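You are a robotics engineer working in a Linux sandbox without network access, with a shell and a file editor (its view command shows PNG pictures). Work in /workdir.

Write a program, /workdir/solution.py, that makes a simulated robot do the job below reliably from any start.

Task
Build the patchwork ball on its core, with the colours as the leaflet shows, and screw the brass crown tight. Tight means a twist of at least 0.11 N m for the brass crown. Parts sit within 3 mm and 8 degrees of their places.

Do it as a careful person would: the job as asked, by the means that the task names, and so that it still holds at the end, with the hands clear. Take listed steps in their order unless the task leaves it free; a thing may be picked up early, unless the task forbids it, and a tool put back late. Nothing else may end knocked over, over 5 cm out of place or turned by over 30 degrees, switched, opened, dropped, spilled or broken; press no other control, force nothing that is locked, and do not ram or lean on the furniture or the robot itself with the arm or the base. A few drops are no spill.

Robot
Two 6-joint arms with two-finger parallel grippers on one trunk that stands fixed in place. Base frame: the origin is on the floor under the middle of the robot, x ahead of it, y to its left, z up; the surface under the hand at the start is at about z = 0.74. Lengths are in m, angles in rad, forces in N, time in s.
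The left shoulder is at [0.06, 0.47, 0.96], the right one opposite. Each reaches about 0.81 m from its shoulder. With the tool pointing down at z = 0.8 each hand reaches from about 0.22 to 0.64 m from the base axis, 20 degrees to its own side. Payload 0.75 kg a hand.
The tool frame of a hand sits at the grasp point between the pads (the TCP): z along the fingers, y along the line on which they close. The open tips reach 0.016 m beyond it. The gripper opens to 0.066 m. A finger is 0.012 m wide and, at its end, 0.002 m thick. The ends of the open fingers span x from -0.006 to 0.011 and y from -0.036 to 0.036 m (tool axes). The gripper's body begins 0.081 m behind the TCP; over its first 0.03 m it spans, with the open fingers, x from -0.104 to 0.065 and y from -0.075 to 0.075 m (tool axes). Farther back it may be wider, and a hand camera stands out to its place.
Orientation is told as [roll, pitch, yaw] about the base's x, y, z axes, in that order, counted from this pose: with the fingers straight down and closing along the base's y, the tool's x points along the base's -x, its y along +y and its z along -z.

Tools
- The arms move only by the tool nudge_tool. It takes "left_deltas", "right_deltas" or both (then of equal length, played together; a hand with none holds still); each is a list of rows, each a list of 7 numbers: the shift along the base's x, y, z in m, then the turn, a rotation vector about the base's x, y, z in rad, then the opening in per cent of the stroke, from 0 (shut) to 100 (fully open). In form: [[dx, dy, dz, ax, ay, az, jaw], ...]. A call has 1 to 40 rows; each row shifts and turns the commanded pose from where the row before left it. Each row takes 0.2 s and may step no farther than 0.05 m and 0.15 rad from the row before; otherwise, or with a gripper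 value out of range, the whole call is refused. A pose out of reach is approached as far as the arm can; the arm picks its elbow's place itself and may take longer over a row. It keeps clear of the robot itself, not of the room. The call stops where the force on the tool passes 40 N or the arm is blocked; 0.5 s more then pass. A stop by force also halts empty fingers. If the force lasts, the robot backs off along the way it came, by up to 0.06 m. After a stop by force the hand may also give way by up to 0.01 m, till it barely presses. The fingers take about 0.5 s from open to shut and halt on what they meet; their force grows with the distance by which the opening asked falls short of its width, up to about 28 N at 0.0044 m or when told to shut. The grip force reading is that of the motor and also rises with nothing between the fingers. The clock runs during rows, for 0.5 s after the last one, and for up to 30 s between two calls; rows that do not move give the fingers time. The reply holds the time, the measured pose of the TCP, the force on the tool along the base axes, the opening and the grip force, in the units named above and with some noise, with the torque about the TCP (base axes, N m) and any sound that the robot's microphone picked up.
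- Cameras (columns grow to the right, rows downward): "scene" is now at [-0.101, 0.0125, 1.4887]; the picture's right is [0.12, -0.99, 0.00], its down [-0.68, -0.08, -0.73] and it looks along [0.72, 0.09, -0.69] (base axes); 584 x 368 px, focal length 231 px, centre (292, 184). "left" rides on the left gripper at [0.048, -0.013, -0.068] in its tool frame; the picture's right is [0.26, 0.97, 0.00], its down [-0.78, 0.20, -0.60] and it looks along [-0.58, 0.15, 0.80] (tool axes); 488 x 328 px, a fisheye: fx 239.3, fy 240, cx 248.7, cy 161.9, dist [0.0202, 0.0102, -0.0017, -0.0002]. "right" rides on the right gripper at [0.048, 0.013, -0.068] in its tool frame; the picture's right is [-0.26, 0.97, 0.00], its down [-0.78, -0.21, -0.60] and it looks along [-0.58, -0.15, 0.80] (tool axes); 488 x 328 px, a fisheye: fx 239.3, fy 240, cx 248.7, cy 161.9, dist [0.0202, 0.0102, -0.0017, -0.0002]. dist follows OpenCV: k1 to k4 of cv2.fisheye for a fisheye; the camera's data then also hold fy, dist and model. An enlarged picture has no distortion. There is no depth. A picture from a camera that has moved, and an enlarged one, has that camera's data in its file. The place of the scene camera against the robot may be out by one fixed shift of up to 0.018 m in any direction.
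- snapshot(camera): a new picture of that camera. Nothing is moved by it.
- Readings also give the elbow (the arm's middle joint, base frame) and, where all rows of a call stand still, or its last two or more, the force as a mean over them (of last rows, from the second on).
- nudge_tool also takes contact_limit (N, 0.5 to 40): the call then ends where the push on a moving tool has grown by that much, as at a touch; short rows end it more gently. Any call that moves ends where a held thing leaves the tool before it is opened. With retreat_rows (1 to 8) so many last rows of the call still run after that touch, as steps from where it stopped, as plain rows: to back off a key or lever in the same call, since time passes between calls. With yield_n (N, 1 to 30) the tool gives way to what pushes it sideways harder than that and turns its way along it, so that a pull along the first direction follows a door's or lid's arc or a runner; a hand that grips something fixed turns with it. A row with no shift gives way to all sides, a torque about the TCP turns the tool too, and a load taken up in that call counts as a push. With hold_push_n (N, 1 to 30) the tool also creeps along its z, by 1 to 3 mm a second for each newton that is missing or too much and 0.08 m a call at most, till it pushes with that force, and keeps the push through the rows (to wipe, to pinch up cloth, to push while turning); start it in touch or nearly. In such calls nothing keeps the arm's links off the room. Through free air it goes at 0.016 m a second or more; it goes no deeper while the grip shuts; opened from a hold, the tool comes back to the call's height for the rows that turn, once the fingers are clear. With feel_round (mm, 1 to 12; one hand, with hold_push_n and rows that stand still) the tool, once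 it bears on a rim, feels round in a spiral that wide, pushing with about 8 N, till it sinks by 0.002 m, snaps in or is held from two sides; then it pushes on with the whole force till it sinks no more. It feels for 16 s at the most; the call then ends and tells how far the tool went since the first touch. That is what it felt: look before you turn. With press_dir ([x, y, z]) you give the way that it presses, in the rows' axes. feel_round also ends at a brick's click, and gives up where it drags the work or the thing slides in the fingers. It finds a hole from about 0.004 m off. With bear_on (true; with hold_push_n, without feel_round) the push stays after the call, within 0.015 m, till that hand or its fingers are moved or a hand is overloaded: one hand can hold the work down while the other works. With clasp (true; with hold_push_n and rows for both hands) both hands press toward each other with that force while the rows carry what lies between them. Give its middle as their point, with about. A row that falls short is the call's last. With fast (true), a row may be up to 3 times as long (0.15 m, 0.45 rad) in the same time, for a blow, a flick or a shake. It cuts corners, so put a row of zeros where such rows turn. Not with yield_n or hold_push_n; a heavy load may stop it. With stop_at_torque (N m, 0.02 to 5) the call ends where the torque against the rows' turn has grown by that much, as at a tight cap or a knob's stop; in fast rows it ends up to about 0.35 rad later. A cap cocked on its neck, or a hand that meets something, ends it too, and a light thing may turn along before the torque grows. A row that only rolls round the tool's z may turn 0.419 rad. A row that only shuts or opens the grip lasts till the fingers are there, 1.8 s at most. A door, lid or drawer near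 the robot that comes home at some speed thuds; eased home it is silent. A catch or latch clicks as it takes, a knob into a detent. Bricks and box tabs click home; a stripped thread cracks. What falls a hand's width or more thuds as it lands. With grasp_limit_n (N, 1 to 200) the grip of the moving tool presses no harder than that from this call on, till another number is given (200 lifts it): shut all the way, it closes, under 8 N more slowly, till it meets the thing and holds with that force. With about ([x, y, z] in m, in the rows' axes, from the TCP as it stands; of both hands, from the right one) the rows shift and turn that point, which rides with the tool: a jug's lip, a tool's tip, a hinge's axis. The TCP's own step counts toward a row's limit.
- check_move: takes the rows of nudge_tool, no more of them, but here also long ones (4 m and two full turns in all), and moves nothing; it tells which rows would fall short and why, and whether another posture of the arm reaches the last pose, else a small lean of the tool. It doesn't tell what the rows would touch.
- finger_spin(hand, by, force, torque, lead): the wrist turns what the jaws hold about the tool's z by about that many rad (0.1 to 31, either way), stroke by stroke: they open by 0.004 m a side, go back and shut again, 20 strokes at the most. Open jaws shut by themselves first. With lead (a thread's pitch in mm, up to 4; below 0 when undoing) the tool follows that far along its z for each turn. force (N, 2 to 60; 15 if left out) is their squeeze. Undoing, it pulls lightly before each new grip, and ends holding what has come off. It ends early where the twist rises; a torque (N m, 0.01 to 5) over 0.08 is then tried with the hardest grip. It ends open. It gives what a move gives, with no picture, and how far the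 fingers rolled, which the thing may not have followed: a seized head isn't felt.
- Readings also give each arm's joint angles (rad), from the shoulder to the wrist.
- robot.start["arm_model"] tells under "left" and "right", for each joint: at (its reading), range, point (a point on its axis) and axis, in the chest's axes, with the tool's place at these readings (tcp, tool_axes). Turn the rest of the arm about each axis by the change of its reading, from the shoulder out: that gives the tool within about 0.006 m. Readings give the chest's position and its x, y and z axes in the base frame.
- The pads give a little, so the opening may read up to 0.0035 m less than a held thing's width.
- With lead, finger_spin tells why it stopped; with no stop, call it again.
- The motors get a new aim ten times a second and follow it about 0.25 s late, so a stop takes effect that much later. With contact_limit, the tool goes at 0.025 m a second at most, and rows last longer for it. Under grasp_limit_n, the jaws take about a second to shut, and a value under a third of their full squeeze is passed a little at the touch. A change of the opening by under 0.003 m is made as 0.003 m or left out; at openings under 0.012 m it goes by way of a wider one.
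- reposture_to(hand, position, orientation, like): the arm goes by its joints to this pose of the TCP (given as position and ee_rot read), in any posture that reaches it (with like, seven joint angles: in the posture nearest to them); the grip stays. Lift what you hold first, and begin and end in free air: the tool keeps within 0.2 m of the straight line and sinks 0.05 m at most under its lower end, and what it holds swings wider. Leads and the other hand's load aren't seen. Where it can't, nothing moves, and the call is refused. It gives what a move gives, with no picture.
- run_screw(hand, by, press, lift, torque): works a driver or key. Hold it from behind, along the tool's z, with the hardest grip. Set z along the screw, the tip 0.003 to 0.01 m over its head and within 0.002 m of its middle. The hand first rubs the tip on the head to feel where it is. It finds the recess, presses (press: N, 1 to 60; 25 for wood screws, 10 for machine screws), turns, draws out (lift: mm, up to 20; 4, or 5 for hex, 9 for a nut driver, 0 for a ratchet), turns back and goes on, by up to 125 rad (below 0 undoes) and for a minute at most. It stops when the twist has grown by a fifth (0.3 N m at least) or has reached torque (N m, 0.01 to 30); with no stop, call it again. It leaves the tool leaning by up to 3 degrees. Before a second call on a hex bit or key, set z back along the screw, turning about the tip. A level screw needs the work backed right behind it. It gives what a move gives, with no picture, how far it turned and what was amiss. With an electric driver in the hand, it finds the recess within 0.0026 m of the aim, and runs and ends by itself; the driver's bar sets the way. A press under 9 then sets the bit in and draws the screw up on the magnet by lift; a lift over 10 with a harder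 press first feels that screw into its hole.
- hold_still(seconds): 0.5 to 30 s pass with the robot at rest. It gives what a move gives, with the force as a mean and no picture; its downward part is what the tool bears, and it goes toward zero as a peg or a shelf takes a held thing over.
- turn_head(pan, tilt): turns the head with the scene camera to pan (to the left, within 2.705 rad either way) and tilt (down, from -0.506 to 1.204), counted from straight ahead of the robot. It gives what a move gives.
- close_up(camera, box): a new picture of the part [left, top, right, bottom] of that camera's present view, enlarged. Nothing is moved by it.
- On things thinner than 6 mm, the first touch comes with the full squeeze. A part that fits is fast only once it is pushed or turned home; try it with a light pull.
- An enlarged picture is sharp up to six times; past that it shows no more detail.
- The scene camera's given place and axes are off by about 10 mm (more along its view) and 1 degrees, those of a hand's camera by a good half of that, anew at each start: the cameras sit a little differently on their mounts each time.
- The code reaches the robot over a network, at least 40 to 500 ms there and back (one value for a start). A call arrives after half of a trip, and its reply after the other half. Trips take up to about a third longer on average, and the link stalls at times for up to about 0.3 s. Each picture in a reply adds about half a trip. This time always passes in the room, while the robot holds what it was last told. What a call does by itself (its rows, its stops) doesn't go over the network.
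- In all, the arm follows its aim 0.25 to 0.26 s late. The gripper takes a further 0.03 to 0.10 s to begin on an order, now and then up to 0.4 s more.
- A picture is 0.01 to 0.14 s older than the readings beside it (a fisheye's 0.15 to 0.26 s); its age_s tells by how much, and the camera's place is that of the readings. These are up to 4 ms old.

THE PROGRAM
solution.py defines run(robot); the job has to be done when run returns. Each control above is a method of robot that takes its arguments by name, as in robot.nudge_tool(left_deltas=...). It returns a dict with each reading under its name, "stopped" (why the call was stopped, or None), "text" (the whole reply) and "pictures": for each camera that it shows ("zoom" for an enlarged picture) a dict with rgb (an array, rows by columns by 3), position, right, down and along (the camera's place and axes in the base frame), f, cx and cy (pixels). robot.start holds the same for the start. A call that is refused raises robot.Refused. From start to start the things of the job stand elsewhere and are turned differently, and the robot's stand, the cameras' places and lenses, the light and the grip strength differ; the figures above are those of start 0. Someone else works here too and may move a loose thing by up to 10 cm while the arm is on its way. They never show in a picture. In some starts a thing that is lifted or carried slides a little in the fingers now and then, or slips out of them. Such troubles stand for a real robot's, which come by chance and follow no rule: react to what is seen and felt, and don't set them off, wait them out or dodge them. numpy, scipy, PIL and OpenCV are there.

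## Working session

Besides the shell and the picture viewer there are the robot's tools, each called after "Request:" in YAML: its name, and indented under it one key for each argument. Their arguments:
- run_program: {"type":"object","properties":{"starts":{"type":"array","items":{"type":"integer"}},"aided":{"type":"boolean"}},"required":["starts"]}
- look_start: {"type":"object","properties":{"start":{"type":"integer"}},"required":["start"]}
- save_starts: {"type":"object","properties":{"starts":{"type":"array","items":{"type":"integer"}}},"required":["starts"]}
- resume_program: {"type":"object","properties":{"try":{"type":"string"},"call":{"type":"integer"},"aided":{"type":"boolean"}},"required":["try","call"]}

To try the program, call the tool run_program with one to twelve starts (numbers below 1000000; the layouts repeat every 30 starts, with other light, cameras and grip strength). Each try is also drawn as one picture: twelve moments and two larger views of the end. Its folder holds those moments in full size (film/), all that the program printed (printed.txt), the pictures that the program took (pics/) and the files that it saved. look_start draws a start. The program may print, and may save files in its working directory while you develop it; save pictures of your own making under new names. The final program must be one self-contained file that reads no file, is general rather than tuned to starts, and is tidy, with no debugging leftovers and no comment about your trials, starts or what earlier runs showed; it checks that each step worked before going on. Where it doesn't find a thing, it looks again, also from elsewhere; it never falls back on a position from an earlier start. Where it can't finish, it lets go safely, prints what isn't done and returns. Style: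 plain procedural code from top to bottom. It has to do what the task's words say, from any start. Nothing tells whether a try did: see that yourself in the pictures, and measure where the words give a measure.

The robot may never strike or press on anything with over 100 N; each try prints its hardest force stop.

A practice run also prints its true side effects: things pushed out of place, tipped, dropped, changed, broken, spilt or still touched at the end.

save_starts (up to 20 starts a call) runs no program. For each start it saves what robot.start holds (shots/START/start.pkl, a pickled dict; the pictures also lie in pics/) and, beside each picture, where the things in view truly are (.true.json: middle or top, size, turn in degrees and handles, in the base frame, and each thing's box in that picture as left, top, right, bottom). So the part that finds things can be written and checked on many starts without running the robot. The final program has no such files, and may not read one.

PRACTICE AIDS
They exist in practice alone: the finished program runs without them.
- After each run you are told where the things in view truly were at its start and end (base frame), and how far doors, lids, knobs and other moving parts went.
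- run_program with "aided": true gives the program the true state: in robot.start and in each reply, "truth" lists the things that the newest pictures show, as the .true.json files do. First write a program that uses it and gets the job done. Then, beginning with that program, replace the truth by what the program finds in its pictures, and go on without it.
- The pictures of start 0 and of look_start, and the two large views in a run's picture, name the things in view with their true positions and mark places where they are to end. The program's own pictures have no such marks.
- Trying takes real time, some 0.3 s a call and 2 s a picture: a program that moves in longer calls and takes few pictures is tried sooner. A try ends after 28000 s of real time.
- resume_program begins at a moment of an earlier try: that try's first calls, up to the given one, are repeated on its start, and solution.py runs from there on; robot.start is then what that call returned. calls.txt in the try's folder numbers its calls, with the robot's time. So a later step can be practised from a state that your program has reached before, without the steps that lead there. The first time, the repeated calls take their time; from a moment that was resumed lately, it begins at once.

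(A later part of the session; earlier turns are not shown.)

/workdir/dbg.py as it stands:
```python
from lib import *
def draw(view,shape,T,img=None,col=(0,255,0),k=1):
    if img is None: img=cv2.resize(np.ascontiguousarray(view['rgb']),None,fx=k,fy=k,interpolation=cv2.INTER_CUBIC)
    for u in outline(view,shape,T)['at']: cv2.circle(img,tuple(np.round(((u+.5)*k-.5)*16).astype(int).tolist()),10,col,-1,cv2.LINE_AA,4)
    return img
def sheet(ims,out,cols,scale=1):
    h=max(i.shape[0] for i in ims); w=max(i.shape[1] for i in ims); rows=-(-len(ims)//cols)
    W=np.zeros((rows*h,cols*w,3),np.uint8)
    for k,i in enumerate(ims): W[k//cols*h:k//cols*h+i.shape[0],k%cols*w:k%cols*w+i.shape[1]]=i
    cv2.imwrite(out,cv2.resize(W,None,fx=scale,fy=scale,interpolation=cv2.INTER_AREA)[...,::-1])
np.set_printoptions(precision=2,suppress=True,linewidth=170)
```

```bash
cd /workdir; cat src/j_handling.py src/k_job.py
```

```text
# ---------------------------------------------------------------- handling things

def take_hold(robot, hand, thing, grip):
    """Look at a thing from close by, go in and shut the fingers on it."""
    planned = thing["pose"] @ grip["pose"]
    ARM[hand]["jaw"] = 100 * min(1, (grip["width"] + SPARE_OPENING) / FULL_OPENING)
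    travel(robot, hand, planned @ shift(z=-STANDOFF))
    if not look_at(robot, hand, thing):
        return False
    goal = thing["pose"] @ grip["pose"]
    miss = difference(goal, planned)
    if norm(miss[:3]) > 0.015 or norm(miss[3:]) > 12 * DEG or reach_cost(hand, goal, grip["width"], obstacles(thing)) == np.inf:
        return False
    glide(robot, hand, goal @ shift(z=-0.04))
    glide(robot, hand, shift(z=0.002) @ goal, 0.012)
    settle(robot, hand, goal, 1.2 * MM, 3)
    set_jaws(robot, hand, 0)
    if abs(opening(hand) - grip["width"]) > 0.012:
        let_go(robot, hand, FULL_OPENING, tool(hand) @ shift(z=-STANDOFF))
        thing["doubt"] = 0.025
        return False
    return True


def let_go(robot, hand, width, retreat):
    set_jaws(robot, hand, width)
    ARM[hand].pop("load", {}).pop("grip", None)
    glide(robot, hand, retreat)


def holding(hand):
    """Tell whether the load is still in the fingers; if it isn't, it counts as lost."""
    thing = ARM[hand].get("load")
    if thing and opening(hand) < 0.4 * thing["grip"]["width"]:
        lose(ARM[hand].pop("load"))
    return "load" in ARM[hand]


def pick_up(robot, thing, hand, grip):
    if not take_hold(robot, hand, thing, grip):
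        return False
    thing.update(grip=dict(grip, pose=inv(thing["pose"]) @ tool(hand)), pose=None)
    ARM[hand]["load"] = thing
    glide(robot, hand, shift(z=0.04) @ tool(hand), 0.01)
    if holding(hand):
        look_in_hand(robot, hand)
    return holding(hand)


def set_down(robot, hand, stances):
    """Put the load on a free spot of the table, in the first of the stances that its grip allows."""
    thing = ARM[hand]["load"]
    spots, solids = free_spots(hand, thing), obstacles()
    _, pose = way_to_table(hand, thing["grip"], spots, stances, solids)
    if pose is None:
        goal = shift(*spots[0]) @ DOWN
        lowest = apply(goal @ inv(thing["grip"]["pose"]), corners_of(thing["kind"]["bulk"]))[:, 2].min()
        pose = shift(z=TABLE + 0.002 - min(lowest, -0.016)) @ goal @ inv(thing["grip"]["pose"])
    goal = pose @ thing["grip"]["pose"]
    travel(robot, hand, shift(z=0.03) @ goal)
    if holding(hand):
        glide(robot, hand, goal, 0.008)
        settle(robot, hand, goal, 1.5 * MM, 1)
    if holding(hand):
        pose = held_pose(hand)
        let_go(robot, hand, opening(hand) + SPARE_OPENING, tool(hand) @ shift(z=-STANDOFF))
        thing.update(pose=pose, doubt=0.02)
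        look_at(robot, hand, thing)


def stances_for(name, flat_side_up):
    """How a thing may be let go on the table so that it ends as it is needed; a segment rolls onto its dome."""
    if KIND_OF[name] != "segment":
        return [ON_TABLE]
    angles = (124, 150, 180, 100, 80) if flat_side_up else (0, 15, 30, 42)
    return [lying(SEGMENT, SEGMENT_MIDDLE, (np.sin(angle * DEG), 0, -np.cos(angle * DEG))) for angle in angles]


def move_aside(robot, things, flat_side_up=False):
    """Bring one of the things to a handy spot; tell whether there was a way to try."""
    for thing in things:
        stances = stances_for(thing["name"], flat_side_up)
        plan = plan_moving([thing], stances)
        if plan:
            if pick_up(robot, *plan):
                set_down(robot, plan[1], stances)
            return True
    return False


def pull_core(robot, hand, grip, end):
    """Slide the heavy core over the table, easing some of its weight."""
    if not take_hold(robot, hand, core(), grip):
        return
    held = inv(tool(hand)) @ core()["pose"]
    goal = shift(*end - core()["pose"][:2, 3]) @ tool(hand)
    step = difference(goal, tool(hand))[:3]
    aim = frame(0.012 * step / norm(step) + 0.008 * UP) @ goal
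    glide(robot, hand, shift(z=0.008) @ tool(hand))
    glide(robot, hand, shift(z=-0.008) @ aim, 0.008)
    lag = difference(aim, tool(hand))[:3]
    glide(robot, hand, frame(-0.8 * lag) @ tool(hand), 0.008)
    pose = tool(hand) @ held
    core().update(pose=site_pose([*pose[:2, 3], heading(pose)]), doubt=0.015)
    let_go(robot, hand, FULL_OPENING, tool(hand) @ shift(z=-STANDOFF))
    look_at(robot, hand, core())


def bring_core_near(robot):
    """Clear a way and slide the core to where both hands can work on it."""
    for _ in range(30):
        find_all(robot, [core()])
        way = SCENE["core's way"] = plan_core_way()
        loose = [(min(norm(way - middle(thing)[:2], axis=1).min(), norm(way[-1] - middle(thing)[:2]) - 0.02)
                  - thing["kind"]["radius"], thing) for thing in THINGS[1:] if thing["pose"] is not None and not fixed(thing)]
        loose = sorted(loose, key=score_of)
        if move_aside(robot, [thing for room, thing in loose if room < 0.072]):
            continue
        if norm(way[-1] - way[0]) < 0.012:
            break
        plan = plan_slide(way)
        if plan:
            pull_core(robot, *plan)
        elif not move_aside(robot, [thing for room, thing in loose if room < 0.13]):
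            break
    SCENE["core's way"] = []


def fixed(thing):
    """Tell whether a thing still sits on its peg or rest."""
    return apply(thing["pose"], corners_of(thing["kind"]["bulk"]))[:, 2].min() > TABLE + 0.007


def find_all(robot, things):
    if any(thing["pose"] is None for thing in things):
        survey(robot)
    lost = [thing["name"] for thing in things if thing["pose"] is None]
    if lost:
        raise RuntimeError(f"the {lost[0]} part can't be found")


def over_seat(hand, seat, height):
    grip = ARM[hand]["load"]["grip"]
    return shift(z=height) @ core()["pose"] @ seat_pose(seat, grip) @ grip["pose"]


def seat_miss(pose, seat):
    """How a pose lies against a seat, in the core's axes: the shift of its hole and its turn."""
    there = inv(core()["pose"]) @ pose
    spin = 0 if seat["hole"][0] else heading(there) - heading(seat["pose"])
    return difference(there, seat["pose"] @ about_z(spin), seat["hole"])


def check_core(robot, hand, near):
    """Measure the core from beside a pose, where the load hides the least of it."""
    points, solids = hand_points(FULL_OPENING), obstacles()
    options = []
    for x, y in [(x, y) for x in (-0.08, -0.04, 0, 0.04, 0.08) for y in (-0.06, 0, 0.06)]:
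        T = near @ shift(x, y)
        T = shift(z=max(0, near[2, 3] - T[2, 3])) @ T
        if strain(hand, T) < np.inf and clearance(T, points, solids) > 0.005:
            view = {"eye": T @ ARM[hand]["mount"], "f": 240, "centre": np.array([200, 190]), "rgb": np.zeros((380, 400)),
                    "screens": [(finger_shapes(opening(hand)), T),
                                (ARM[hand]["load"]["kind"]["shape"], T @ inv(ARM[hand]["load"]["grip"]["pose"]))]}
            options.append((len(outline(view, core()["kind"]["shape"], core()["pose"])["at"]) * (1 - np.hypot(x, y)), T))
    travel(robot, hand, max(options, key=score_of, default=(0, near))[1])
    if not holding(hand):
        return False
    kind, pose = core()["kind"], core()["pose"]
    view, _ = view_of(robot, hand, kind, pose, 0.01)
    score, pose = best_fit(view, kind, [pose], 0.008, [0.005, 0.005, 0.001, 0.002, 0.002, 0.01], None, 2)
    if score > 0.42:
        core()["pose"] = site_pose([*pose[:2, 3], heading(pose)])
    return score > 0.42


def thread_on(robot, hand, seats):
    """Lower the load onto a seat's dowel, as far as the fingers fit; gives the seat and the height left, or None."""
    for _ in range(4):
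        _, seat, drop = way_to_seat(hand, ARM[hand]["load"]["grip"], seats, obstacles())
        if seat is None or not check_core(robot, hand, over_seat(hand, seat, seat["entry"] + 0.025)):
            return None
        travel(robot, hand, over_seat(hand, seat, seat["entry"] + 0.008))
        if not holding(hand) or not look_in_hand(robot, hand):
            return None
        _, seat, drop = way_to_seat(hand, ARM[hand]["load"]["grip"], [seat], obstacles())
        if seat is None:
            continue
        glide(robot, hand, over_seat(hand, seat, seat["entry"]), 0.006)
        settle(robot, hand, over_seat(hand, seat, seat["entry"]), seat["aim"], 6)
        for height in sorted({max(drop, seat["entry"] - 0.016), drop}, reverse=True):
            glide(robot, hand, over_seat(hand, seat, height), 0.006 if height > drop else 0.01)
            if not holding(hand) or not look_in_hand(robot, hand):
                return None
            miss = seat_miss(held_pose(hand), seat) - [0, 0, height, 0, 0, 0]
            if norm(miss[:2]) > 0.003 or miss[2] > 0.005 or norm(miss[3:5]) > 6 * DEG:
                break
        else:
            return seat, drop
        glide(robot, hand, shift(z=seat["entry"] + 0.015 - height) @ tool(hand), 0.01)
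        if not holding(hand):
            return None
    return None


# ---------------------------------------------------------------- the job

def segment_seats(slots, lower):
    pose = shift(z=0.0775) @ about_x(np.pi) if lower else shift(z=0.0865)
    return [{"pose": about_z(slot * 60 * DEG) @ pose, "hole": (0.01965, 0, 0.021), "entry": 0.096 if lower else 0.045,
             "drops": np.arange(20 if lower else 26, -1, -2) * MM, "lean": 55 * DEG, "aim": 1.2 * MM} for slot in slots]


def ring_seats():
    return [{"pose": shift(z=0.0775) @ about_z(angle * DEG), "hole": (0, 0, 0), "entry": 0.054, "drops": [0.04],
             "lean": 7 * DEG, "aim": 1.2 * MM} for angle in range(30, 360, 60)]


def crown_seats():
    return [{"pose": shift(z=0.1285) @ about_z(angle * DEG), "hole": (0, 0, 0), "entry": 0.015, "drops": [0.004],
             "lean": 4 * DEG, "aim": 0.8 * MM} for angle in range(0, 360, 45)]


def bring_to_seat(robot, name, seats, flat_side_up=False):
    """Fetch a part and thread it on; gives the hand that holds it, the seat and the height left above that."""
    for _ in range(14):
        things = [thing for thing in THINGS if thing["name"] == name]
        find_all(robot, things)
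        if KIND_OF[name] == "segment":
            things.sort(key=lambda thing: thing["pose"][2, 2], reverse=not flat_side_up)
            things = things[:len(seats)]
        plan = plan_fitting(things, seats)
        if plan is None:
            things.sort(key=lambda thing: min(norm(middle(thing) - shoulder(hand)) for hand in SIDE))
            if not move_aside(robot, things, flat_side_up):
                raise RuntimeError(f"the {name} part is out of reach")
        elif pick_up(robot, *plan):
            hand = plan[1]
            threaded = thread_on(robot, hand, seats)
            if threaded:
                return hand, *threaded
            if holding(hand):
                set_down(robot, hand, stances_for(name, flat_side_up))
    raise RuntimeError(f"the {name} part wouldn't go on")


def add_to_ball(thing, pose):
    THINGS[:] = [other for other in THINGS if other is not thing]
    kind, place = core()["kind"], inv(core()["pose"]) @ pose
    core()["kind"] = dict(kind, shape=kind["shape"] + moved(thing["kind"]["shape"], place),
                          bulk=kind["bulk"] + moved(thing["kind"]["bulk"], place))


def inspect_seat(robot, hand, kind, seat, drop):
    """The pose of a part that has been let go over its seat, or None if it isn't there."""
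    seated = core()["pose"] @ seat["pose"]
    view, mask = view_of(robot, hand, kind, seated, 0.012)
    poses = [displaced(seated, [0, 0, height, 0, 0, angle * DEG], seat["hole"])
             for height in np.arange(0, drop + 0.004, 0.005) for angle in (0, -7, 7)]
    fits = [fit(view, kind["shape"], pose, pose, [0.001, 0.001, 0.004, 0.03, 0.03, 0.1], seat["hole"], mask) for pose in poses]
    score, pose = max(fits, key=score_of)
    return pose if score > 0.4 else None


def fit_part(robot, name, seats, flat_side_up=False):
    """Put one part on one of the seats; gives that seat."""
    for _ in range(4):
        hand, seat, drop = bring_to_seat(robot, name, seats, flat_side_up)
        thing = ARM[hand]["load"]
        let_go(robot, hand, opening(hand) + RELEASE_OPENING, shift(z=0.065 - drop) @ tool(hand))
        pose = inspect_seat(robot, hand, thing["kind"], seat, drop)
        if pose is not None:
            add_to_ball(thing, pose)
            return seat
    raise RuntimeError(f"the {name} part wouldn't stay on")


def screw_crown(robot):
    hand, seat, drop = bring_to_seat(robot, "crown", crown_seats())
    for _ in range(4):
        reply = robot.finger_spin(hand=hand, by=31, force=15, torque=0.15, lead=1)
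        READINGS.update(reply)
        print(reply["text"][-600:])


def note_fixtures():
    """The peg board, the ring's rest, the robot's own plate, and the leaflet behind the farthest thing."""
    known = [thing for thing in THINGS if thing["pose"] is not None]
    pegs = [apply(thing["pose"], (0.01965, 0, 0))[:2] for thing in known if thing["pose"][2, 2] < -0.9]
    if pegs:
        centre, sides, angle = cv2.minAreaRect(np.float32(pegs))
        x, y = np.array(sides) / 2 / MM + 41
        FIXTURES.extend(moved([block((-x, x), (-y, y), (0, 13))], shift(*centre, TABLE) @ about_z(angle * DEG)))
    for peg in pegs:
        FIXTURES.extend(moved([block((-5, 5), (-5, 5), (0, 35))], shift(*peg, TABLE)))
    for thing in known:
        if thing["name"] == "ring":
            FIXTURES.extend(moved([solid(lathe([(59, 0), (59, 22)], 16))], shift(*middle(thing)[:2], TABLE)))
    farthest = max(middle(thing)[0] + thing["kind"]["radius"] for thing in known)
    FIXTURES.extend(moved([block((0, 50), (-700, 700), (0, 260))], shift(farthest + 0.012, 0, TABLE)))
    FIXTURES.extend(moved([block((-200, 165), (-700, 700), (0, 95))], shift(z=TABLE)))


def prepare(robot):
    """Find everything, learn the arms' errors on the core, and slide it to where both hands reach it."""
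    for name in ["core", "ring", "crown"] + 4 * ["red", "blue", "cream"]:
        THINGS.append({"name": name, "kind": KINDS[KIND_OF[name]], "pose": None})
    SCENE["picture"] = robot.start["pictures"]["scene"]
    for hand in SIDE:
        learn_mount(robot, hand)
    find_all(robot, [core()])
    new_site()
    for hand in SIDE:
        if not study_core(robot, hand, [(0, 0), (70, 15), (130, -15), (-60, -15), (-120, 15)]):
            raise RuntimeError("the core can't be made out")
    measured(core(), core()["pose"])
    for hand in ("right", "left"):
        holders = [thing for thing in THINGS[1:] if thing["pose"] is not None and fixed(thing)]
        thing = min(holders, key=lambda thing: SIDE[hand] * -middle(thing)[1])
        travel(robot, hand, facing(hand, middle(thing), 0, 0, 0.09))
        look_at(robot, hand, thing)
    note_fixtures()
    bring_core_near(robot)
    new_site()
    for hand in ("right", "left"):
        study_core(robot, hand, [(0, 0), (110, -10), (-110, 10)])


def build_layer(robot, colours, lower):
    for slot, name in enumerate(colours):
        seats = segment_seats((slot, slot + 3), lower)
        while seats:
            taken = fit_part(robot, name, seats, lower)
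            seats = [seat for seat in seats if seat is not taken]


def run(robot):
    READINGS.update(robot.start)
    prepare(robot)
    build_layer(robot, ("red", "blue", "cream"), True)
    fit_part(robot, "ring", ring_seats())
    build_layer(robot, ("blue", "cream", "red"), False)
    screw_crown(robot)
```

```bash
cd /workdir; cat exp/hooks.py exp/x2.py; cat mock.py; cat show.py
```

```text
# ======== development hooks
import pickle,os,time,traceback
np.set_printoptions(precision=1,suppress=True,linewidth=200)
G=globals(); H={'calls':0,'views':0,'truth':[],'depth':0,'last':None,'stage':0}
class Proxy:
    def __init__(s,r): s.r=r; s.start=r.start; s.Refused=r.Refused
    def __getattr__(s,n):
        def call(**k):
            rep=getattr(s.r,n)(**k); H['calls']+=1
            if 'truth' in rep: watch(rep['truth'])
            odd=[(a,b) for a,b in rep.items() if b and (a=='stopped' or 'sound' in a or 'heard' in a or 'reach' in a or 'short' in a)]
            if odd: P('!!',n,str(odd)[:260])
            return rep
        return call
def P(*a): print('%4d %4.0f'%(H['calls'],READINGS.get('time',0)),' '*H['depth'],*a,flush=True)
def watch(tr):
    old=H['truth']; H['truth']=tr
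    if len(old)==len(tr):
        for a,b in zip(old,tr):
            d=norm(np.subtract(a['centre'],b['centre']))
            near=min(norm(tool(h)[:3,3]-b['centre']) for h in SIDE)
            if a['name']==b['name'] and d>.0035 and near>.075 and max(a['centre'][2],b['centre'][2])<(.82 if 'core' in a['name'] else .78): P('~~ moved',a['name'],a['centre'],b['centre'],b['yaw'],b['tilt'],'hand %.2f'%near)
def nearest_truth(p,word=''):
    c=[t for t in H['truth'] if word in t['name'] and 'rest' not in t['name']]
    return min(c,key=lambda t:norm(np.array(t['centre'])-p)) if c else None
def wrapf(name,before=None,after=None,nest=False):
    f=G[name]
    def g(*a,**k):
        if before: before(*a,**k)
        H['depth']+=nest
        try: r=f(*a,**k)
        finally: H['depth']-=nest
        if after: after(r,*a,**k)
        return r
    G[name]=g
def keepview(tag,view,shape,T,guess,score):
    os.makedirs('log',exist_ok=True); i=H['views']; H['views']+=1
    slim=lambda sh:[{k:(v.astype(np.float32) if isinstance(v,np.ndarray) else v) for k,v in p.items()} for p in sh]
    nm=lambda sh:next((n for n in('SEGMENT','RING','CROWN','CORE') if sh is G[n]),None) or (('BALL',list(H.get('ball',[]))) if len(sh)>10 else slim(sh))
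    v={a:b for a,b in view.items() if a in('rgb','f','eye','centre')}; v['screens']=[(nm(s),p) for s,p in view['screens']]
    pickle.dump((tag,v,dict(shape=nm(shape),T=T,guess=guess,score=score)),open('log/%d.pkl'%i,'wb')); return i
def after_best(r,view,kind,poses,*a,**k):
    if H.get('quiet'): return
    d=difference(r[1],poses[0] if len(poses)<10 else poses[len(poses)//2],kind['middle'])
    tag=traceback.extract_stack()[-3].name
    if tag=='look_in_hand': R=tool(H['hand'])[:3,:3]; d=np.r_[d[:3]@R,d[3:]@R]
    P('#%d'%keepview(tag,view,kind['shape'],r[1],poses[0],r[0]),tag,'n%d'%len(poses),'%.2f'%r[0],d[:3]*1e3,d[3:]/DEG)
wrapf('best_fit',after=after_best)
wrapf('close_view',before=lambda r,h,*a:H.update(hand=h),after=lambda v,*a:H.update(view=v))
def before_find(view,ground): H['quiet']=1; H['miss']=missing(); pickle.dump(({a:b for a,b in view.items() if a in('rgb','f','eye','centre')},H['truth']),open('survey%d.pkl'%H['calls'],'wb'))
def after_find(r,*a):
    H['quiet']=0; P('found',[(t['name'],(middle(t)[:2]*1e3).astype(int).tolist()) if t['pose'] is not None else (t['name'],'MISSING') for t in H['miss']] if len(H['miss'])<5 else 'missing %s'%[t['name'] for t in missing()])
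wrapf('find_missing',before_find,after_find)
wrapf('learn_mount',after=lambda r,*a:P('mount %.2f'%r))
wrapf('study_core',after=lambda r,robot,h,*a:P('calib',h,r,ARM[h]['offset']/DEG,SITES[-1]*[1e3,1e3,1/DEG],(nearest_truth(np.zeros(3),'core') or {}).get('centre')))
def gripinfo(thing,h,g):
    T=thing['pose']@g['pose']; return '%s %s at %s lean %.0f cost %.1f q %s'%(thing['name'],h,middle(thing)*1e3,lean(T)/DEG,g['cost'],inverse(h,T))
wrapf('take_hold',lambda r,h,t,g:P('TAKE',gripinfo(t,h,g)),lambda ok,r,h,t,g:P('grip',ok,'w %.1f/%.1f'%(opening(h)*1e3,g['width']*1e3)),True)
wrapf('settle',lambda r,h,goal,*a:H.update(c0=H['calls'],m0=difference(goal,tool(h))),lambda ok,r,h,goal,*a:P('settle',H['m0'][:3]*1e3,H['calls']-H['c0'],difference(goal,tool(h))[:3]*1e3,'%.1f'%(norm(difference(goal,tool(h))[3:])/DEG)))
wrapf('set_down',lambda *a:P('SET DOWN'),None,True)
wrapf('pull_core',lambda r,h,g,end:P('PULL to',end*1e3),lambda *a:P('pulled',None if core()['pose'] is None else core()['pose'][:2,3]*1e3),True)
wrapf('thread_on',lambda *a:P('THREAD'),lambda r,*a:P('threaded',r and (round(heading(r[0]['pose'])/DEG),r[1])),True)
wrapf('seat_miss',after=lambda r,*a:P('seat miss',r[:3]*1e3,r[3:]/DEG,'F',READINGS[H['hand']+'_wrist_force'],'w %.1f'%(opening(H['hand'])*1e3)))
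def true_seat(p):
    c=nearest_truth(p,'core'); t=nearest_truth(p)
    if not c: return ''
    d=(np.array(t['centre'])-c['centre'])*1e3
    return '| TRUE %s r %.0f az %.0f z %.0f yaw %.0f tilt %s'%(t['name'][:5],np.hypot(*d[:2]),(np.arctan2(d[1],d[0])/DEG-c['yaw']+30)%60-30,d[2]+70,(t['yaw']-c['yaw']+30)%60-30,t['tilt'])
def after_inspect(T,robot,h,kind,seat,*a):
    s=core()['pose']@seat['pose']; i=keepview('inspect',H['view'],kind['shape'],s if T is None else T,s,0)
    P('#%d INSPECT'%i,None if T is None else 'ok',true_seat(apply(s,kind['middle'])))
wrapf('inspect_seat',after=after_inspect)
wrapf('add_to_ball',lambda t,T:H.setdefault('ball',[]).append((KIND_OF[t['name']].upper(),inv(core()['pose'])@T)))
def checkpoint():
    strip=lambda t:{k:v for k,v in t.items() if k!='kind'}
    pickle.dump((ARM,SIGHTINGS,SITES,[strip(t) for t in THINGS],FIXTURES,{k:v for k,v in SCENE.items()},H.get('ball',[]),H['stage'],H['calls'],H.get('taken',[])),open('state%d.pkl'%H['stage'],'wb')); P('CHECKPOINT',H['stage'])
def restore(path):
    a,SIGHTINGS[:],SITES[:],th,FIXTURES[:],sc,ball,H['skip'],H['calls'],H['taken']=pickle.load(open(path,'rb'))
    for h in SIDE: ARM[h].update(a[h])
    SCENE.update(sc); THINGS[:]=[dict(t,kind=KINDS[KIND_OF[t['name']]]) for t in th]
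    for n,T in ball: add_to_ball({'name':{'SEGMENT':'red'}.get(n,n.lower()),'kind':KINDS[n.lower()]},core()['pose']@T)
def staged(name):
    f=G[name]
    def g(*a,**k):
        H['stage']+=1; taken=H.setdefault('taken',[])
        if H['stage']<=H.get('skip',0):
            return next(s for s in a[2] if np.allclose(s['pose'],taken[H['stage']-1])) if name=='fit_part' else None
        if H['stage']>G.get('STOP',99): raise SystemExit
        P('=====',name,a[1] if len(a)>1 else ''); r=f(*a,**k); taken.append(r['pose'] if isinstance(r,dict) else None); checkpoint(); return r
    G[name]=g
staged('prepare'); staged('fit_part')
real_run=run
def run(robot):
    READINGS.update(robot.start)
    if G.get('RESUME'): restore(RESUME)
    try: G.get('experiment',real_run)(Proxy(robot))
    except SystemExit: pass
    except Exception: traceback.print_exc(file=__import__('sys').stdout)
    P('END')
RESUME='/workdir/runs/019_start29/state1.pkl'
def mouth(h,seat): return difference(held_pose(h),core()['pose']@seat['pose'],(.01965,0,.042))[:3]-[0,0,.09165]
def experiment(robot):
    O=[(0,0),(2,0),(0,2),(-2,0),(0,-2),(3.5,0),(0,3.5),(-3.5,0),(0,-3.5),(0,0.01)]
    for name,slot,offs in (('red',0,O),('red',3,O)):
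        seats=segment_seats((slot,),True); seat=seats[0]; R=(core()['pose']@about_z(slot*60*DEG))[:3,:3]; seat['drops']=np.arange(62,-1,-2)*MM
        while True:
            things=[t for t in THINGS if t['name']==name]; find_all(robot,things); things=[t for t in things if t['pose'][2,2]<0]
            plan=plan_fitting(things,seats)
            if pick_up(robot,*plan): break
        h=plan[1]; check_core(robot,h,over_seat(h,seat,seat['entry']+.025))
        for dr,dt in offs:
            off=frame(R@[dr*MM,dt*MM,0]); H['quiet']=(dr,dt)!=(0,0)
            travel(robot,h,off@over_seat(h,seat,seat['entry']+.02))
            if not holding(h): return
            look_in_hand(robot,h); g=ARM[h]['load']['grip']['pose']
            glide(robot,h,off@over_seat(h,seat,.098),.006); log=[mouth(h,seat)]
            glide(robot,h,off@over_seat(h,seat,.080),.004); log+=[mouth(h,seat)]
            look_in_hand(robot,h); g2=ARM[h]['load']['grip']['pose']
            P('OFF',dr,dt,*['%.1f,%.1f|%.0f'%tuple((m-off[:3,3])@R*1e3) for m in log],'->',mouth(h,seat)@R*1e3,'swing',(difference(inv(g2),inv(g))[3:]/DEG),READINGS[h+'_wrist_force'][2],opening(h))
            if (dr,dt)!=offs[-1]: glide(robot,h,shift(z=.02)@tool(h),.006)
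        if mouth(h,seat)[2]>-.004: return
        _,_,drop=way_to_seat(h,ARM[h]['load']['grip'],[seat],obstacles()); H['quiet']=0
        for hh in (.064,drop):
            ok=glide(robot,h,over_seat(h,seat,hh),.005); look_in_hand(robot,h); P('down',hh,ok,mouth(h,seat)*1e3,READINGS[h+'_wrist_force'])
        thing=ARM[h]['load']; P('RELEASE')
        let_go(robot,h,opening(h)+RELEASE_OPENING,shift(z=.06)@tool(h))
        add_to_ball(thing,core()['pose']@seat['pose']); P(true_seat(apply(core()['pose']@seat['pose'],SEGMENT_MIDDLE)))
# kinematic dry run of the planner on the true layouts
import sys,time,lib; from lib import *; from truth import things
np.set_printoptions(precision=2,suppress=True,linewidth=170)
def pose_of(t):
    k=t['name'].split()[-1]; c=np.array(t['centre'])
    if k=='segment':
        T=frame(c)@about_z(t['yaw']*DEG); return t['name'].split()[0],(T@about_x(np.pi) if t['tilt']>90 else T)@shift(-.0333,0,-.021)
    if k=='ring': return k,frame([*c[:2],.764])
    if k=='crown': return k,frame([*c[:2],.74])
    if k=='stand': return 'core',frame([*c[:2],.74])@about_z(t['yaw']*DEG)
LOG=[]
def pick_up(robot,thing,hand,grip):
    T=thing['pose']@grip['pose']; LOG.append('%s%s%d%s'%(thing['name'][:3],hand[0].upper(),lean(T)/DEG,'*'*(grip['cost']>1)))
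    thing.update(grip=grip,pose=None); ARM[hand]['load']=thing; return True
def set_down(robot,hand,stances):
    thing=ARM[hand].pop('load'); _,pose=way_to_table(hand,thing['grip'],free_spots(hand,thing),stances,obstacles()); del thing['grip']
    if stances[0][2,2]<0: pose=shift(*apply(pose,SEGMENT_MIDDLE)[:2])@about_z(np.arctan2(pose[1,1],pose[0,1])-np.pi/2-(np.arctan2(DOME[1,1],DOME[0,1])-np.pi/2))@DOME
    elif thing['kind'] is KINDS['segment']: pose=shift(*apply(pose,SEGMENT_MIDDLE)[:2])@about_z(np.arctan2(pose[1,1],pose[0,1])-np.pi/2)@FLAT
    else: pose=shift(z=-.001)@pose
    thing['pose']=pose; LOG[-1]='('+LOG[-1]+')'
def pull_core(robot,hand,grip,end):
    LOG.append('pull%s%d>%d,%d'%(hand[0].upper(),lean(core()['pose']@grip['pose'])/DEG,*end*100)); core()['pose']=shift(*end-core()['pose'][:2,3])@core()['pose']
def thread_on(robot,hand,seats):
    c,seat,drop=way_to_seat(hand,ARM[hand]['load']['grip'],seats,obstacles()); LOG[-1]+='/%d'%round(drop*1e3); return seat,drop
def fit_part(robot,name,seats,up=False):
    hand,seat,drop=lib.bring_to_seat(robot,name,seats,up); thing=ARM[hand].pop('load'); add_to_ball(thing,core()['pose']@seat['pose']); return seat
for f in (pick_up,set_down,pull_core,thread_on,fit_part): setattr(lib,f.__name__,f)
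def setup(s):
    THINGS.clear(); FIXTURES.clear(); LOG.clear(); SCENE["core's way"]=[]
    for t in things(s):
        p=pose_of(t)
        if p: THINGS.append(dict(name=p[0],kind=KINDS[KIND_OF[p[0]]],pose=p[1],doubt=.01))
    THINGS.sort(key=lambda t:t['name']!='core'); ys=[t['pose'][1,3] for t in THINGS]
    SCENE['table']=((MAP[...,1]>min(min(ys)-.1,-.5))&(MAP[...,1]<max(ys)+.1)&(MAP[...,0]>.17)).astype(np.uint8); note_fixtures()
if __name__=='__main__':
  for s in eval(sys.argv[1]):
    setup(s); t0=time.time()
    try:
        bring_core_near(None); LOG.append('|'); build_layer(None,("red","blue","cream"),True); fit_part(None,'ring',ring_seats()); build_layer(None,("blue","cream","red"),False); fit_part(None,'crown',crown_seats())
    except RuntimeError as e: LOG.append('FAIL '+str(e))
    print(s,'%.0fs'%(time.time()-t0),*LOG,flush=True)
from dbg import *; import pickle,sys,glob,lib
def shp(s):
    if isinstance(s,str): return getattr(lib,s)
    if isinstance(s,tuple): return CORE+[p for n,T in s[1] for p in moved(getattr(lib,n),T)]
    return s
def load(run,i):
    t,v,k=pickle.load(open(glob.glob(f'runs/{run}*')[0]+f'/log/{i}.pkl','rb'))
    w=as_view(dict(rgb=v['rgb'],f=v['f'],cx=v['centre'][0]+.5,cy=v['centre'][1]+.5),v['eye'],[(shp(s),p) for s,p in v['screens']]); k['shape']=shp(k['shape']); return t,w,k
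if __name__=='__main__':
    ims=[]
    for i in eval(sys.argv[2]):
        t,v,k=load(sys.argv[1],i); im=draw(v,k['shape'],k['T']) if len(sys.argv)<6 else v['rgb'].copy(); cv2.putText(im,f'{i} {t} {k["score"]:.2f}',(4,20),0,.7,(255,255,0),2); ims.append(im)
    sheet(ims,'pics/a.png',int(sys.argv[3]),float(sys.argv[4]))
```

```bash
cd /workdir; ls runs; ls runs/024_start29 runs/023_start29 | head -40; grep -l "wobble" -r runs/*/*.py exp 2>/dev/null; du -sh runs; df -h . | tail -1
```

```text
003_start0
004_start10
005_start10
006_start10
007_start10
008_start10
009_start10
009_start29
010_start10
011_start10
012_start10
013_start10
014_start10
015_start10
016_start10
017_start15
017_start19
017_start25
017_start29
017_start7
017_start9
018_start29
019_start0
019_start29
020_start29
021_start29
022_start29
023_start29
024_start29
025_start29
runs/023_start29:
calls.txt
film
film.png
log
pics
printed.txt
solution.py

runs/024_start29:
calls.txt
film
film.png
log
pics
printed.txt
solution.py
runs/023_start29/solution.py
runs/024_start29/solution.py
852M	runs
/dev/vda        252G  2.4G   79G   3% /
```

```bash
cd /workdir; for r in 022 023 024; do echo == $r; grep -v "^.*#" runs/${r}_start29/printed.txt | cut -c1-220 | head -40; done
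```

```text
== 022
q3 cmd [0 0 0 3 0 0] got [ 0  7 -1  7 10 -1] [-0.1  2.5 -3.5] [-3.2, 5.3, 1.5]
q3 cmd [0 0 0 6 0 0] got [ 0  7 -1  7  8 -1] [ 0.3  2.3 -3.5] [-0.8, 2.3, 0.2]
q3 cmd [0 0 0 9 0 0] got [ 0  7  1 12  4 -2] [ 1.1  2.4 -3.9] [-1.5, 1.5, 1.4]
q3 cmd [ 0  0  0 12  0  0] got [ 0  9 -1 12  7 -2] [ 1.2  2.5 -4. ] [0.6, -2.2, 1.0]
q3 cmd [0 0 0 9 0 0] got [ 0  9 -1 12  7 -2] [ 1.2  2.5 -4. ] [-1.9, 2.2, 0.8]
q3 cmd [0 0 0 6 0 0] got [ 1  8  0 11  5 -3] [ 1.3  2.6 -4.1] [-2.4, 3.0, 0.3]
q3 cmd [0 0 0 3 0 0] got [ 1  7  2 11  2 -3] [ 1.5  2.4 -4.2] [1.9, -2.2, 2.8]
q3 cmd [0 0 0 0 0 0] got [ 1  8  0  9  9 -3] [ 0.7  3.  -4.1] [-6.1, 7.7, -0.8]
q3 cmd [ 0  0  0 -3  0  0] got [ 1  7  2  2  6 -4] [-0.5  2.1 -4.2] [-1.8, 2.1, 1.1]
q4 cmd [ 0  0  0 -3  3  0] got [ 1  8  0  2  6 -4] [-0.3  1.7 -4.3] [2.5, -3.7, 1.7]
q4 cmd [ 0  0  0 -3  6  0] got [ 0  8  1  2  5 -4] [-0.4  1.7 -4.4] [3.5, -4.0, 1.4]
q4 cmd [ 0  0  0 -3  9  0] got [ 0  8  2  2  5 -4] [-0.4  1.8 -4.5] [2.0, -4.4, 1.5]
q4 cmd [ 0  0  0 -3 12  0] got [ 1  7  4  3 12 -4] [-1.1  3.6 -4.6] [-1.2, 0.0, 0.2]
q4 cmd [ 0  0  0 -3  9  0] got [ 1  7  3  3 13 -6] [-1.1  3.7 -4.6] [-2.4, 3.5, 0.3]
q4 cmd [ 0  0  0 -3  6  0] got [ 2  7  2  2  7 -5] [-0.2  2.5 -4.4] [2.3, -4.6, 1.6]
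q4 cmd [ 0  0  0 -3  3  0] got [ 2  8  2  2  7 -5] [-0.1  2.5 -4.5] [0.9, -1.6, 1.4]
q4 cmd [ 0  0  0 -3  0  0] got [ 2  8  2  2  7 -5] [-0.1  2.5 -4.5] [-3.1, 3.9, 0.1]
q4 cmd [ 0  0  0 -3 -3  0] got [ 1  7  2  3  1 -5] [ 0.5  1.6 -4.3] [-1.8, 1.6, 1.3]
q5 cmd [ 0  0  0 -3 -3  8] got [ 2  8  1  5  2 -5] [ 1.   1.9 -4.3] [-1.3, 2.5, 0.5]
q5 cmd [ 0  0  0 -3 -3 16] got [2 8 1 4 5 0] [ 0.5  2.3 -4.7] [-4.2, 5.5, -0.8]
q5 cmd [ 0  0  0 -3 -3  8] got [ 2  7  4  4 -5  1] [ 1.4  1.1 -4.7] [2.1, -2.2, 1.9]
q5 cmd [ 0  0  0 -3 -3  0] got [ 2  8  3  3 -3  0] [ 1.1  1.2 -4.8] [-1.3, 0.6, -0.2]
q3r cmd [ 0  0  0  1 -3  0] got [ 2  8  2  5 -3 -1] [ 1.6  1.5 -4.8] [2.8, -3.0, 1.6]
q3r cmd [ 0  0  0  5 -3  0] got [ 2  8  2  5 -3 -1] [ 1.6  1.5 -4.9] [0.9, -1.5, 1.7]
q3r cmd [ 0  0  0  1 -3  0] got [ 2  8  3  5 -3 -1] [ 1.7  1.6 -5. ] [1.4, -1.7, 1.5]
q3r cmd [ 0  0  0 -3 -3  0] got [ 2  9  2  5  2 -3] [ 1.1  2.2 -5. ] [-5.0, 7.2, 0.3]
q3r cmd [ 0  0  0 -7 -3  0] got [ 3  9  1  4  2 -4] [ 1.2  2.2 -5. ] [-2.9, 5.4, 0.6]
q3s cmd [ 0  0  0  1 -3  0] got [ 3  9  1  4  2 -4] [ 1.2  2.2 -5. ] [-2.9, 3.6, -0.9]
q3s cmd [ 0  0  0 -7 -3  0] got [ 3  9  1  4  2 -4] [ 1.3  2.2 -5. ] [-4.5, 5.3, -0.5]
  94  181  END
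== 023
  63  147  TAKE red left at [447.4 402.7 779.2] lean 2 cost 0.1 q [-0.2  0.4  2.   0.   0.8 -0.5]
  69  159   settle [ 3.9 -1.4 -1.6] 2 [1.  0.2 0.8] 0.2
  70  160  grip True w 52.4/53.6
  79  180  OFF 0 0 [-0.9 -0.   5.1] -> [-0.1  0.3 -2.4] swing [-0.6 -1.3 -0.3] Fz 0.0
  85  193  OFF 2 0 [-0.4 -0.9  8.7] -> [ 0.3  0.  -1.1] swing [-0.6 -0.5 -0.3] Fz -0.4
  91  206  OFF 0 2 [0.9 1.6 5.7] -> [-0.9 -1.  -0.2] swing [-0.2 -1.4 -0.2] Fz 2.9
  97  220  OFF -2 0 [-0.9 -0.6  6.3] -> [-4.2 -5.1  2.3] swing [-0.8 -0.6 -0.4] Fz 3.8
 103  233  OFF 0 -2 [-0.7 -2.6  8.9] -> [-4.3 -5.4  1.9] swing [-0.6 -7.2 -0.4] Fz 2.6
 109  247  OFF 3.5 0 [1.9 1.9 2.9] -> [ 1.  -3.7  1.2] swing [-0.7 -2.5 -0.4] Fz 3.6
 115  260  OFF 0 3.5 [0.8 1.8 9.3] -> [-1.6 -0.1 -0.2] swing [-0.4  0.2 -0.4] Fz 2.6
 121  274  OFF -3.5 0 [-2.8 -1.   9.6] -> [-3.3 -4.6  1. ] swing [-0.1  0.1 -0.2] Fz 7.4
 127  287  OFF 0 -3.5 [ 0.6 -3.5  6.4] -> [ 1.4 -7.1  1.1] swing [-0.  -1.4 -0. ] Fz 1.5
 133  300  OFF 0 0.01 [1.3 0.5 5.6] -> [-1.  -2.2 -0.6] swing [0.5 0.2 0.2] Fz 4.6
 134  300  !! nudge_tool [('stopped', "stopped in row 2 (left hand): the force on the tool changed by as much as was asked; the commanded pose now lies on the row's line, as far along as the tool got")]
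 135  302  down False [-1.9  1.1  2.5] [-4.9, 11.5, -2.6]
 136  302  !! nudge_tool [('stopped', "stopped in row 3 (left hand): the force on the tool changed by as much as was asked; the commanded pose now lies on the row's line, as far along as the tool got")]
 137  304  down False [-5.5  1.3  4. ] [-3.5, 8.7, -2.3]
 137  304  RELEASE
 138  304  !! nudge_tool [('heard', 'thud')]
 139  307  | TRUE ball  r 0 az 22 z 70 yaw 0 tilt 0
 139  307  TAKE red left at [381.2 305.1 777.4] lean 2 cost 0.1 q [-0.5  0.3  2.1  0.   0.7 -0.8]
 144  316   settle [ 1.4  0.  -1.8] 1 [-0.3  0.  -0.4] 0.2
 145  317  grip True w 52.4/53.6
 154  336  OFF 0 0 [-3.3  0.7  4.8] -> [ 0.  -0.7 -5.4] swing [-0.  -0.3 -0. ] Fz -2.7
 160  349  OFF 2 0 [-2.4  1.7  9.6] -> [ 2.  -1.3 -4.4] swing [-0.1 -0.1 -0. ] Fz 1.6
 166  363  OFF 0 2 [-0.9  0.1  4.8] -> [-2.   6.3  1.3] swing [-0.2 -5.5 -0.1] Fz 3.8
 172  376  OFF -2 0 [-1.4  1.7  5.6] -> [-5.1 -0.3  1.8] swing [-0.1 -3.2 -0.1] Fz 1.0
 178  389  OFF 0 -2 [-1.7 -0.8 11.4] -> [ 0.8 -2.2 -0.5] swing [ 0.3 -0.   0.2] Fz 1.5
 184  403  OFF 3.5 0 [ 2.   1.8 10.8] -> [ 3.7 -0.3 -0.4] swing [-0.1 -0.5  0.1] Fz 3.1
 190  416  OFF 0 3.5 [0.7 2.5 8.9] -> [0.1 6.5 1.4] swing [ 0.1 -0.   0.1] Fz 0.1
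 196  430  OFF -3.5 0 [-4.5 -1.3  8.8] -> [-3.8  5.   4.4] swing [-0.1  0.  -0. ] Fz 2.4
 202  444  OFF 0 -3.5 [-1.7 -2.4 13.3] -> [ 0.1 -4.1 -0.6] swing [-0.9 -4.2 -0.4] Fz 0.9
 208  457  OFF 0 0.01 [-0.6 -0.8  2. ] -> [1.2 4.7 3.9] swing [1.  0.1 0.4] Fz -0.2
 209  457  !! nudge_tool [('stopped', "stopped in row 4 (left hand): the force on the tool changed by as much as was asked; the commanded pose now lies on the row's line, as far along as the tool got")]
 210  459  down False [1.  4.5 2.1] [-3.5, 8.1, -2.1]
 211  459  !! nudge_tool [('stopped', "stopped in row 5 (left hand): the force on the tool changed by as much as was asked; the commanded pose now lies on the row's line, as far along as the tool got")]
 212  460  down False [2.5 4.7 3.2] [-6.2, 10.8, -3.2]
 212  460  RELEASE
 213  460  !! nudge_tool [('heard', 'thud')]
 214  464  | TRUE ball  r 0 az 24 z 70 yaw 0 tilt 0
== 024
  63  147  TAKE red left at [447.4 402.7 779.2] lean 2 cost 0.1 q [-0.2  0.4  2.   0.   0.8 -0.5]
  69  159   settle [ 0.9 -0.6 -2.2] 2 [ 0.4 -0.7  0.9] 0.2
  70  161  grip True w 52.4/53.6
  84  191  OFF 0 0 -1.1,-0.2|14 -2.7,1.4|6 0.7,-0.9|5 -1.3,-0.1|1 0.8,0.6|-3 0.1,1.5|-4 -0.1,0.3|-6 -> [ 0.1  0.2 -6.6] swing 0.2
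  96  219  OFF 2 0 2.5,-0.9|17 -0.8,-0.0|12 0.7,0.3|8 -0.5,-0.0|5 0.7,0.9|3 -0.6,-1.6|1 0.1,-0.5|-1 2.7,0.6|-6 -> [ 0.3  0.1 -2.5] swing -6.2
 109  251  OFF 0 2 0.3,0.4|18 0.4,1.9|11 1.1,-0.2|7 -0.9,-1.2|7 -0.0,-0.2|4 0.4,-0.2|-1 2.4,-0.6|-2 2.4,-0.7|-5 2.6,-0.8|-8 -> [ 1.   0.7 -6.7] swing -2.3
 120  276  OFF -2 0 -1.7,0.3|15 0.7,0.6|9 0.5,-0.4|5 0.2,1.8|2 1.7,-1.3|-1 4.6,-0.3|-3 7.3,0.1|-6 -> [ 0.2 -0.5 -2.1] swing -6.9
 131  301  OFF 0 -2 0.1,-0.6|14 1.1,1.5|7 -0.7,-0.2|4 0.8,-0.5|1 -0.3,0.2|-2 0.9,1.0|-5 1.4,1.2|-8 -> [ 0.3  0.5 -6.8] swing -1.6
 143  329  OFF 3.5 0 -0.2,-0.3|18 -1.2,0.8|12 -0.6,-0.1|10 -0.4,0.7|6 0.7,1.4|2 -0.6,-1.7|1 -1.7,0.6|-3 -2.3,0.8|-6 -> [-0.2  0.6 -4.7] swing -2.0
 155  357  OFF 0 3.5 -0.4,0.9|16 -0.8,0.0|12 -0.3,-0.3|9 -1.3,1.4|5 -0.5,0.2|3 -0.1,-1.1|0 0.2,-1.9|-3 1.0,-1.2|-5 -> [ 1.1  2.3 -5.3] swing 0.2
 168  389  OFF -3.5 0 -0.5,-0.7|14 -1.1,1.1|7 0.3,1.1|5 -1.0,-1.0|2 1.6,-0.7|1 4.0,-0.7|-1 5.7,-1.0|-3 6.6,-1.1|-4 8.6,-2.6|-6 -> [-3.8 -0.5  2.6] swing -13.7
 180  418  OFF 0 -3.5 -0.4,-0.8|14 -0.6,0.3|7 0.0,0.4|6 0.1,0.8|1 2.2,-2.0|0 5.6,-2.2|-1 7.9,-2.5|-3 9.5,-2.4|-6 -> [ 2.6 -7.  -0.7] swing -9.8
 192  447  OFF 0 0.01 0.3,-0.8|14 -1.4,-1.6|11 0.1,-0.7|9 -0.0,-1.1|7 -0.2,-0.2|4 -0.1,1.2|-1 1.7,0.7|-2 3.1,0.4|-6 -> [ 0.1  0.3 -4.5] swing -4.5
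 193  447  !! nudge_tool [('stopped', "stopped in row 5 (left hand): the force on the tool changed by as much as was asked; the commanded pose now lies on the row's line, as far along as the tool got")]
 194  448  down False [ -1.2   1.1 -15.2] [-0.7, 2.5, -2.9]
 195  448  !! nudge_tool [('stopped', "stopped in row 5 (left hand): the force on the tool changed by as much as was asked; the commanded pose now lies on the row's line, as far along as the tool got")]
 196  450  down False [ -0.5  -0.6 -16.4] [-3.0, 10.6, -1.3]
 196  450  RELEASE
 198  453  
 198  453  TAKE red left at [381.2 305.1 777.4] lean 2 cost 0.1 q [-0.5  0.3  2.1  0.   0.7 -0.8]
 204  465   settle [-0.2 -1.3 -2.2] 2 [ 0.8 -0.8  0.8] 0.3
 205  466  grip True w 52.4/53.6
 219  496  OFF 0 0 -1.2,0.4|8 -0.5,-1.2|4 -1.1,-0.1|3 0.4,0.6|-0 0.8,-0.0|-2 0.8,0.9|-3 0.4,0.8|-6 -> [ 0.3  0.8 -5.7] swing -0.1
 232  527  OFF 2 0 -0.9,-1.0|11 0.8,0.5|9 -0.3,-0.5|7 0.4,1.0|6 0.4,-0.2|5 0.2,-0.2|1 0.8,-0.1|-1 0.8,1.1|-2 0.5,0.4|-4 -> [ 0.6  0.6 -2.5] swing -2.6
 242  548  OFF 0 2 -1.2,-0.1|10 -0.3,-0.2|6 0.9,0.0|3 -0.5,-0.4|-1 0.6,-0.7|-2 0.6,-1.2|-6 -> [ 0.7  0.8 -5.7] swing 0.1
 255  579  OFF -2 0 0.4,0.1|15 -0.6,-0.7|12 -1.0,-0.7|9 0.9,0.7|9 -0.1,0.5|5 0.6,0.8|4 0.6,-1.8|0 1.1,0.5|-0 1.7,-0.3|-5 -> [-0.1 -0.1 -5. ] swing 0.2
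 267  607  OFF 0 -2 -2.9,1.5|18 -0.9,-0.8|11 0.4,-0.2|7 0.8,-0.3|2 -0.1,-1.5|2 0.1,2.4|-3 0.9,2.7|-5 1.1,1.8|-7 -> [ 1.  -0.2 -7.3] swing -0.2
 279  635  OFF 3.5 0 0.1,0.3|18 1.0,-1.2|10 -0.1,0.9|8 -1.3,0.5|4 2.3,-0.5|2 -0.3,-0.6|-0 -0.3,0.6|-2 -1.2,0.9|-5 -> [ 0.8  0.9 -4.2] swing -2.0
 291  663  OFF 0 3.5 0.1,-2.2|15 1.0,1.7|11 -1.6,-0.2|9 0.4,-0.4|4 -1.1,-0.7|3 0.5,-0.6|0 3.1,-1.5|-2 5.1,-2.0|-6 -> [-0.3  0.  -2.3] swing -7.2
 303  691  OFF -3.5 0 -1.7,-2.8|13 0.7,1.4|10 -0.3,-0.1|7 1.8,-1.7|5 -0.3,0.3|2 2.2,0.3|-0 3.2,-0.3|-3 3.6,-1.1|-7 -> [ 1.3 -0.3 -6.4] swing 1.1
 316  722  OFF 0 -3.5 -0.4,0.7|19 -0.9,0.2|13 1.4,-2.1|10 -0.9,-0.3|6 0.2,1.0|5 1.2,-1.0|2 0.7,1.1|-0 0.2,2.5|-3 0.3,2.5|-7 -> [ 0.3 -1.  -7.2] swing -0.2
 327  747  OFF 0 0.01 -3.1,0.5|15 0.4,-0.3|8 -0.2,0.7|7 -0.2,-1.3|2 1.1,0.1|0 2.9,-0.3|-2 2.9,-1.5|-7 -> [ 2.6 -1.5 -6.4] swing -0.5
 329  749  down True [ -3.   -1.2 -24.7] [-2.5, 0.4, 5.8]
 330  749  !! nudge_tool [('stopped', "stopped in row 17 (left hand): the force on the tool changed by as much as was asked; the commanded pose now lies on the row's line, as far along as the tool got")]
 331  754  down False [ -2.    0.2 -89.3] [-0.2, 0.1, 0.0]
 331  754  RELEASE
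 333  757  
 333  757  END
```

```bash
cd /workdir; sed -n '/^RESUME=/,$p' runs/024_start29/solution.py; grep -v "^.*#" runs/025_start29/printed.txt | cut -c1-220 | head -50
```

```text
RESUME='/workdir/runs/019_start29/state1.pkl'
def wobble(robot, hand, depth, aside, radius, rows=12):
    start=tool(hand); poses=[start]
    for k in range(1,rows+1):
        x,y=aside+radius*min(1,(rows-k)/2)*np.array([np.cos(k*np.pi/3),np.sin(k*np.pi/3)])
        poses.append(displaced(start,np.array([0,0,-depth*k/rows,y/0.24,-x/0.24,0]),-0.1998*UP))
    play(robot,hand,[difference(b,a).tolist()+[ARM[hand]['jaw']] for a,b in zip(poses,poses[1:])]+[[0]*6+[ARM[hand]['jaw']]])
def mouth(h,seat): return difference(held_pose(h),core()['pose']@seat['pose'],(.01965,0,.042))[:3]-[0,0,.09165]
def experiment(robot):
    O=[(0,0),(2,0),(0,2),(-2,0),(0,-2),(3.5,0),(0,3.5),(-3.5,0),(0,-3.5),(0,0.01)]
    for name,slot,offs in (('red',0,O),('red',3,O)):
        seats=segment_seats((slot,),True); seat=seats[0]; R=(core()['pose']@about_z(slot*60*DEG))[:3,:3]
        while True:
            things=[t for t in THINGS if t['name']==name]; find_all(robot,things); things=[t for t in things if t['pose'][2,2]<0]
            plan=plan_fitting(things,seats)
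            if pick_up(robot,*plan): break
        h=plan[1]; check_core(robot,h,over_seat(h,seat,seat['entry']+.025)); H['quiet']=1
        for dr,dt in offs:
            off=frame(R@[dr*MM,dt*MM,0])
            travel(robot,h,off@over_seat(h,seat,seat['entry']+.03))
            if not holding(h): return
            look_in_hand(robot,h); g=ARM[h]['load']['grip']['pose']
            glide(robot,h,off@over_seat(h,seat,.105),.006); log=[mouth(h,seat)]
            while len(log)<9 and log[-1][2]>-.005:
                m=log[-1]-off[:3,3]
                wobble(robot,h,.003,-0.8*m[:2]*(m[2]>.001),.003); log.append(mouth(h,seat))
                if log[-1][2]<.002 and len(log)>2 and log[-3][2]-log[-1][2]<.002: break
            look_in_hand(robot,h); g2=ARM[h]['load']['grip']['pose']
            P('OFF',dr,dt,*['%.1f,%.1f|%.0f'%tuple((m-off[:3,3])@R*1e3) for m in log],'->',mouth(h,seat)@R*1e3,'swing %.1f'%(difference(inv(g2),inv(g))[4]/DEG))
            if (dr,dt)!=offs[-1]: glide(robot,h,shift(z=.02)@tool(h),.006)
        if mouth(h,seat)[2]>-.003: return
        for hh in (.062,0):
            ok=glide(robot,h,over_seat(h,seat,hh),.005,contact_limit=6); look_in_hand(robot,h); P('down',ok,mouth(h,seat)*1e3,READINGS[h+'_wrist_force'])
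        thing=ARM[h]['load']; P('RELEASE')
        let_go(robot,h,opening(h)+RELEASE_OPENING,shift(z=.06)@tool(h)); H['quiet']=0
        add_to_ball(thing,core()['pose']@seat['pose']); P(true_seat(apply(core()['pose']@seat['pose'],SEGMENT_MIDDLE)))
  63  147  TAKE red left at [447.4 402.7 779.2] lean 16 cost 0.1 q [-0.3  0.3  2.1  0.4  0.6  1.7]
  67  154   settle [ 0.  -0.7 -1.2] 0 [ 0.  -0.7 -1.2] 0.2
  68  156  grip True w 45.6/46.4
  77  171  OFF 0 0 -1.4,-0.3|9 0.6,0.1|-12 -> [  0.4   0.2 -12. ] swing [-0.3  0.2 -0.1] 3.6 0.0456
  83  179  OFF 2 0 -0.4,-0.9|10 -0.6,-0.4|-10 -> [ 1.2 -0.3 -9.9] swing [-0.2  0.1 -0.1] 3.4 0.0456
  89  187  OFF 0 2 0.3,-1.1|11 0.2,-1.3|-10 -> [  0.1   0.7 -10. ] swing [-0.   0.1  0. ] 3.3 0.0456
  95  195  OFF -2 0 -1.7,-0.3|11 0.4,-1.7|0 -> [-3.3 -1.5  1.6] swing [-1.4  2.5  0.4] 17.2 0.0457
 101  203  OFF 0 -2 0.4,0.1|9 -2.1,-2.6|1 -> [-1.3 -3.8  1. ] swing [-0.3 -1.7 -0.2] 14.8 0.0457
 107  210  OFF 3.5 0 -0.4,2.5|6 -0.9,0.6|-6 -> [ 2.5  0.7 -6.2] swing [-0.2  0.  -0.2] 4.6 0.0457
 113  218  OFF 0 3.5 -0.7,1.2|8 -1.7,-1.1|1 -> [-1.4  2.6  0.9] swing [ 0.1 -0.5  0. ] 15.0 0.0457
 119  225  OFF -3.5 0 -1.0,-0.8|11 -0.8,-1.9|2 -> [-4.4 -1.9  2. ] swing [ 0.   0.1 -0. ] 14.9 0.0457
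 125  233  OFF 0 -3.5 -0.3,-0.6|8 -0.9,-2.7|1 -> [-0.  -5.4  0.7] swing [-0.3 -1.9 -0.3] 16.0 0.0457
 131  240  OFF 0 0.01 0.4,0.3|10 0.1,-1.4|-1 -> [ 1.1 -0.5 -1.4] swing [-0.3 -2.1 -0.3] 15.3 0.0459
 131  240  END
```

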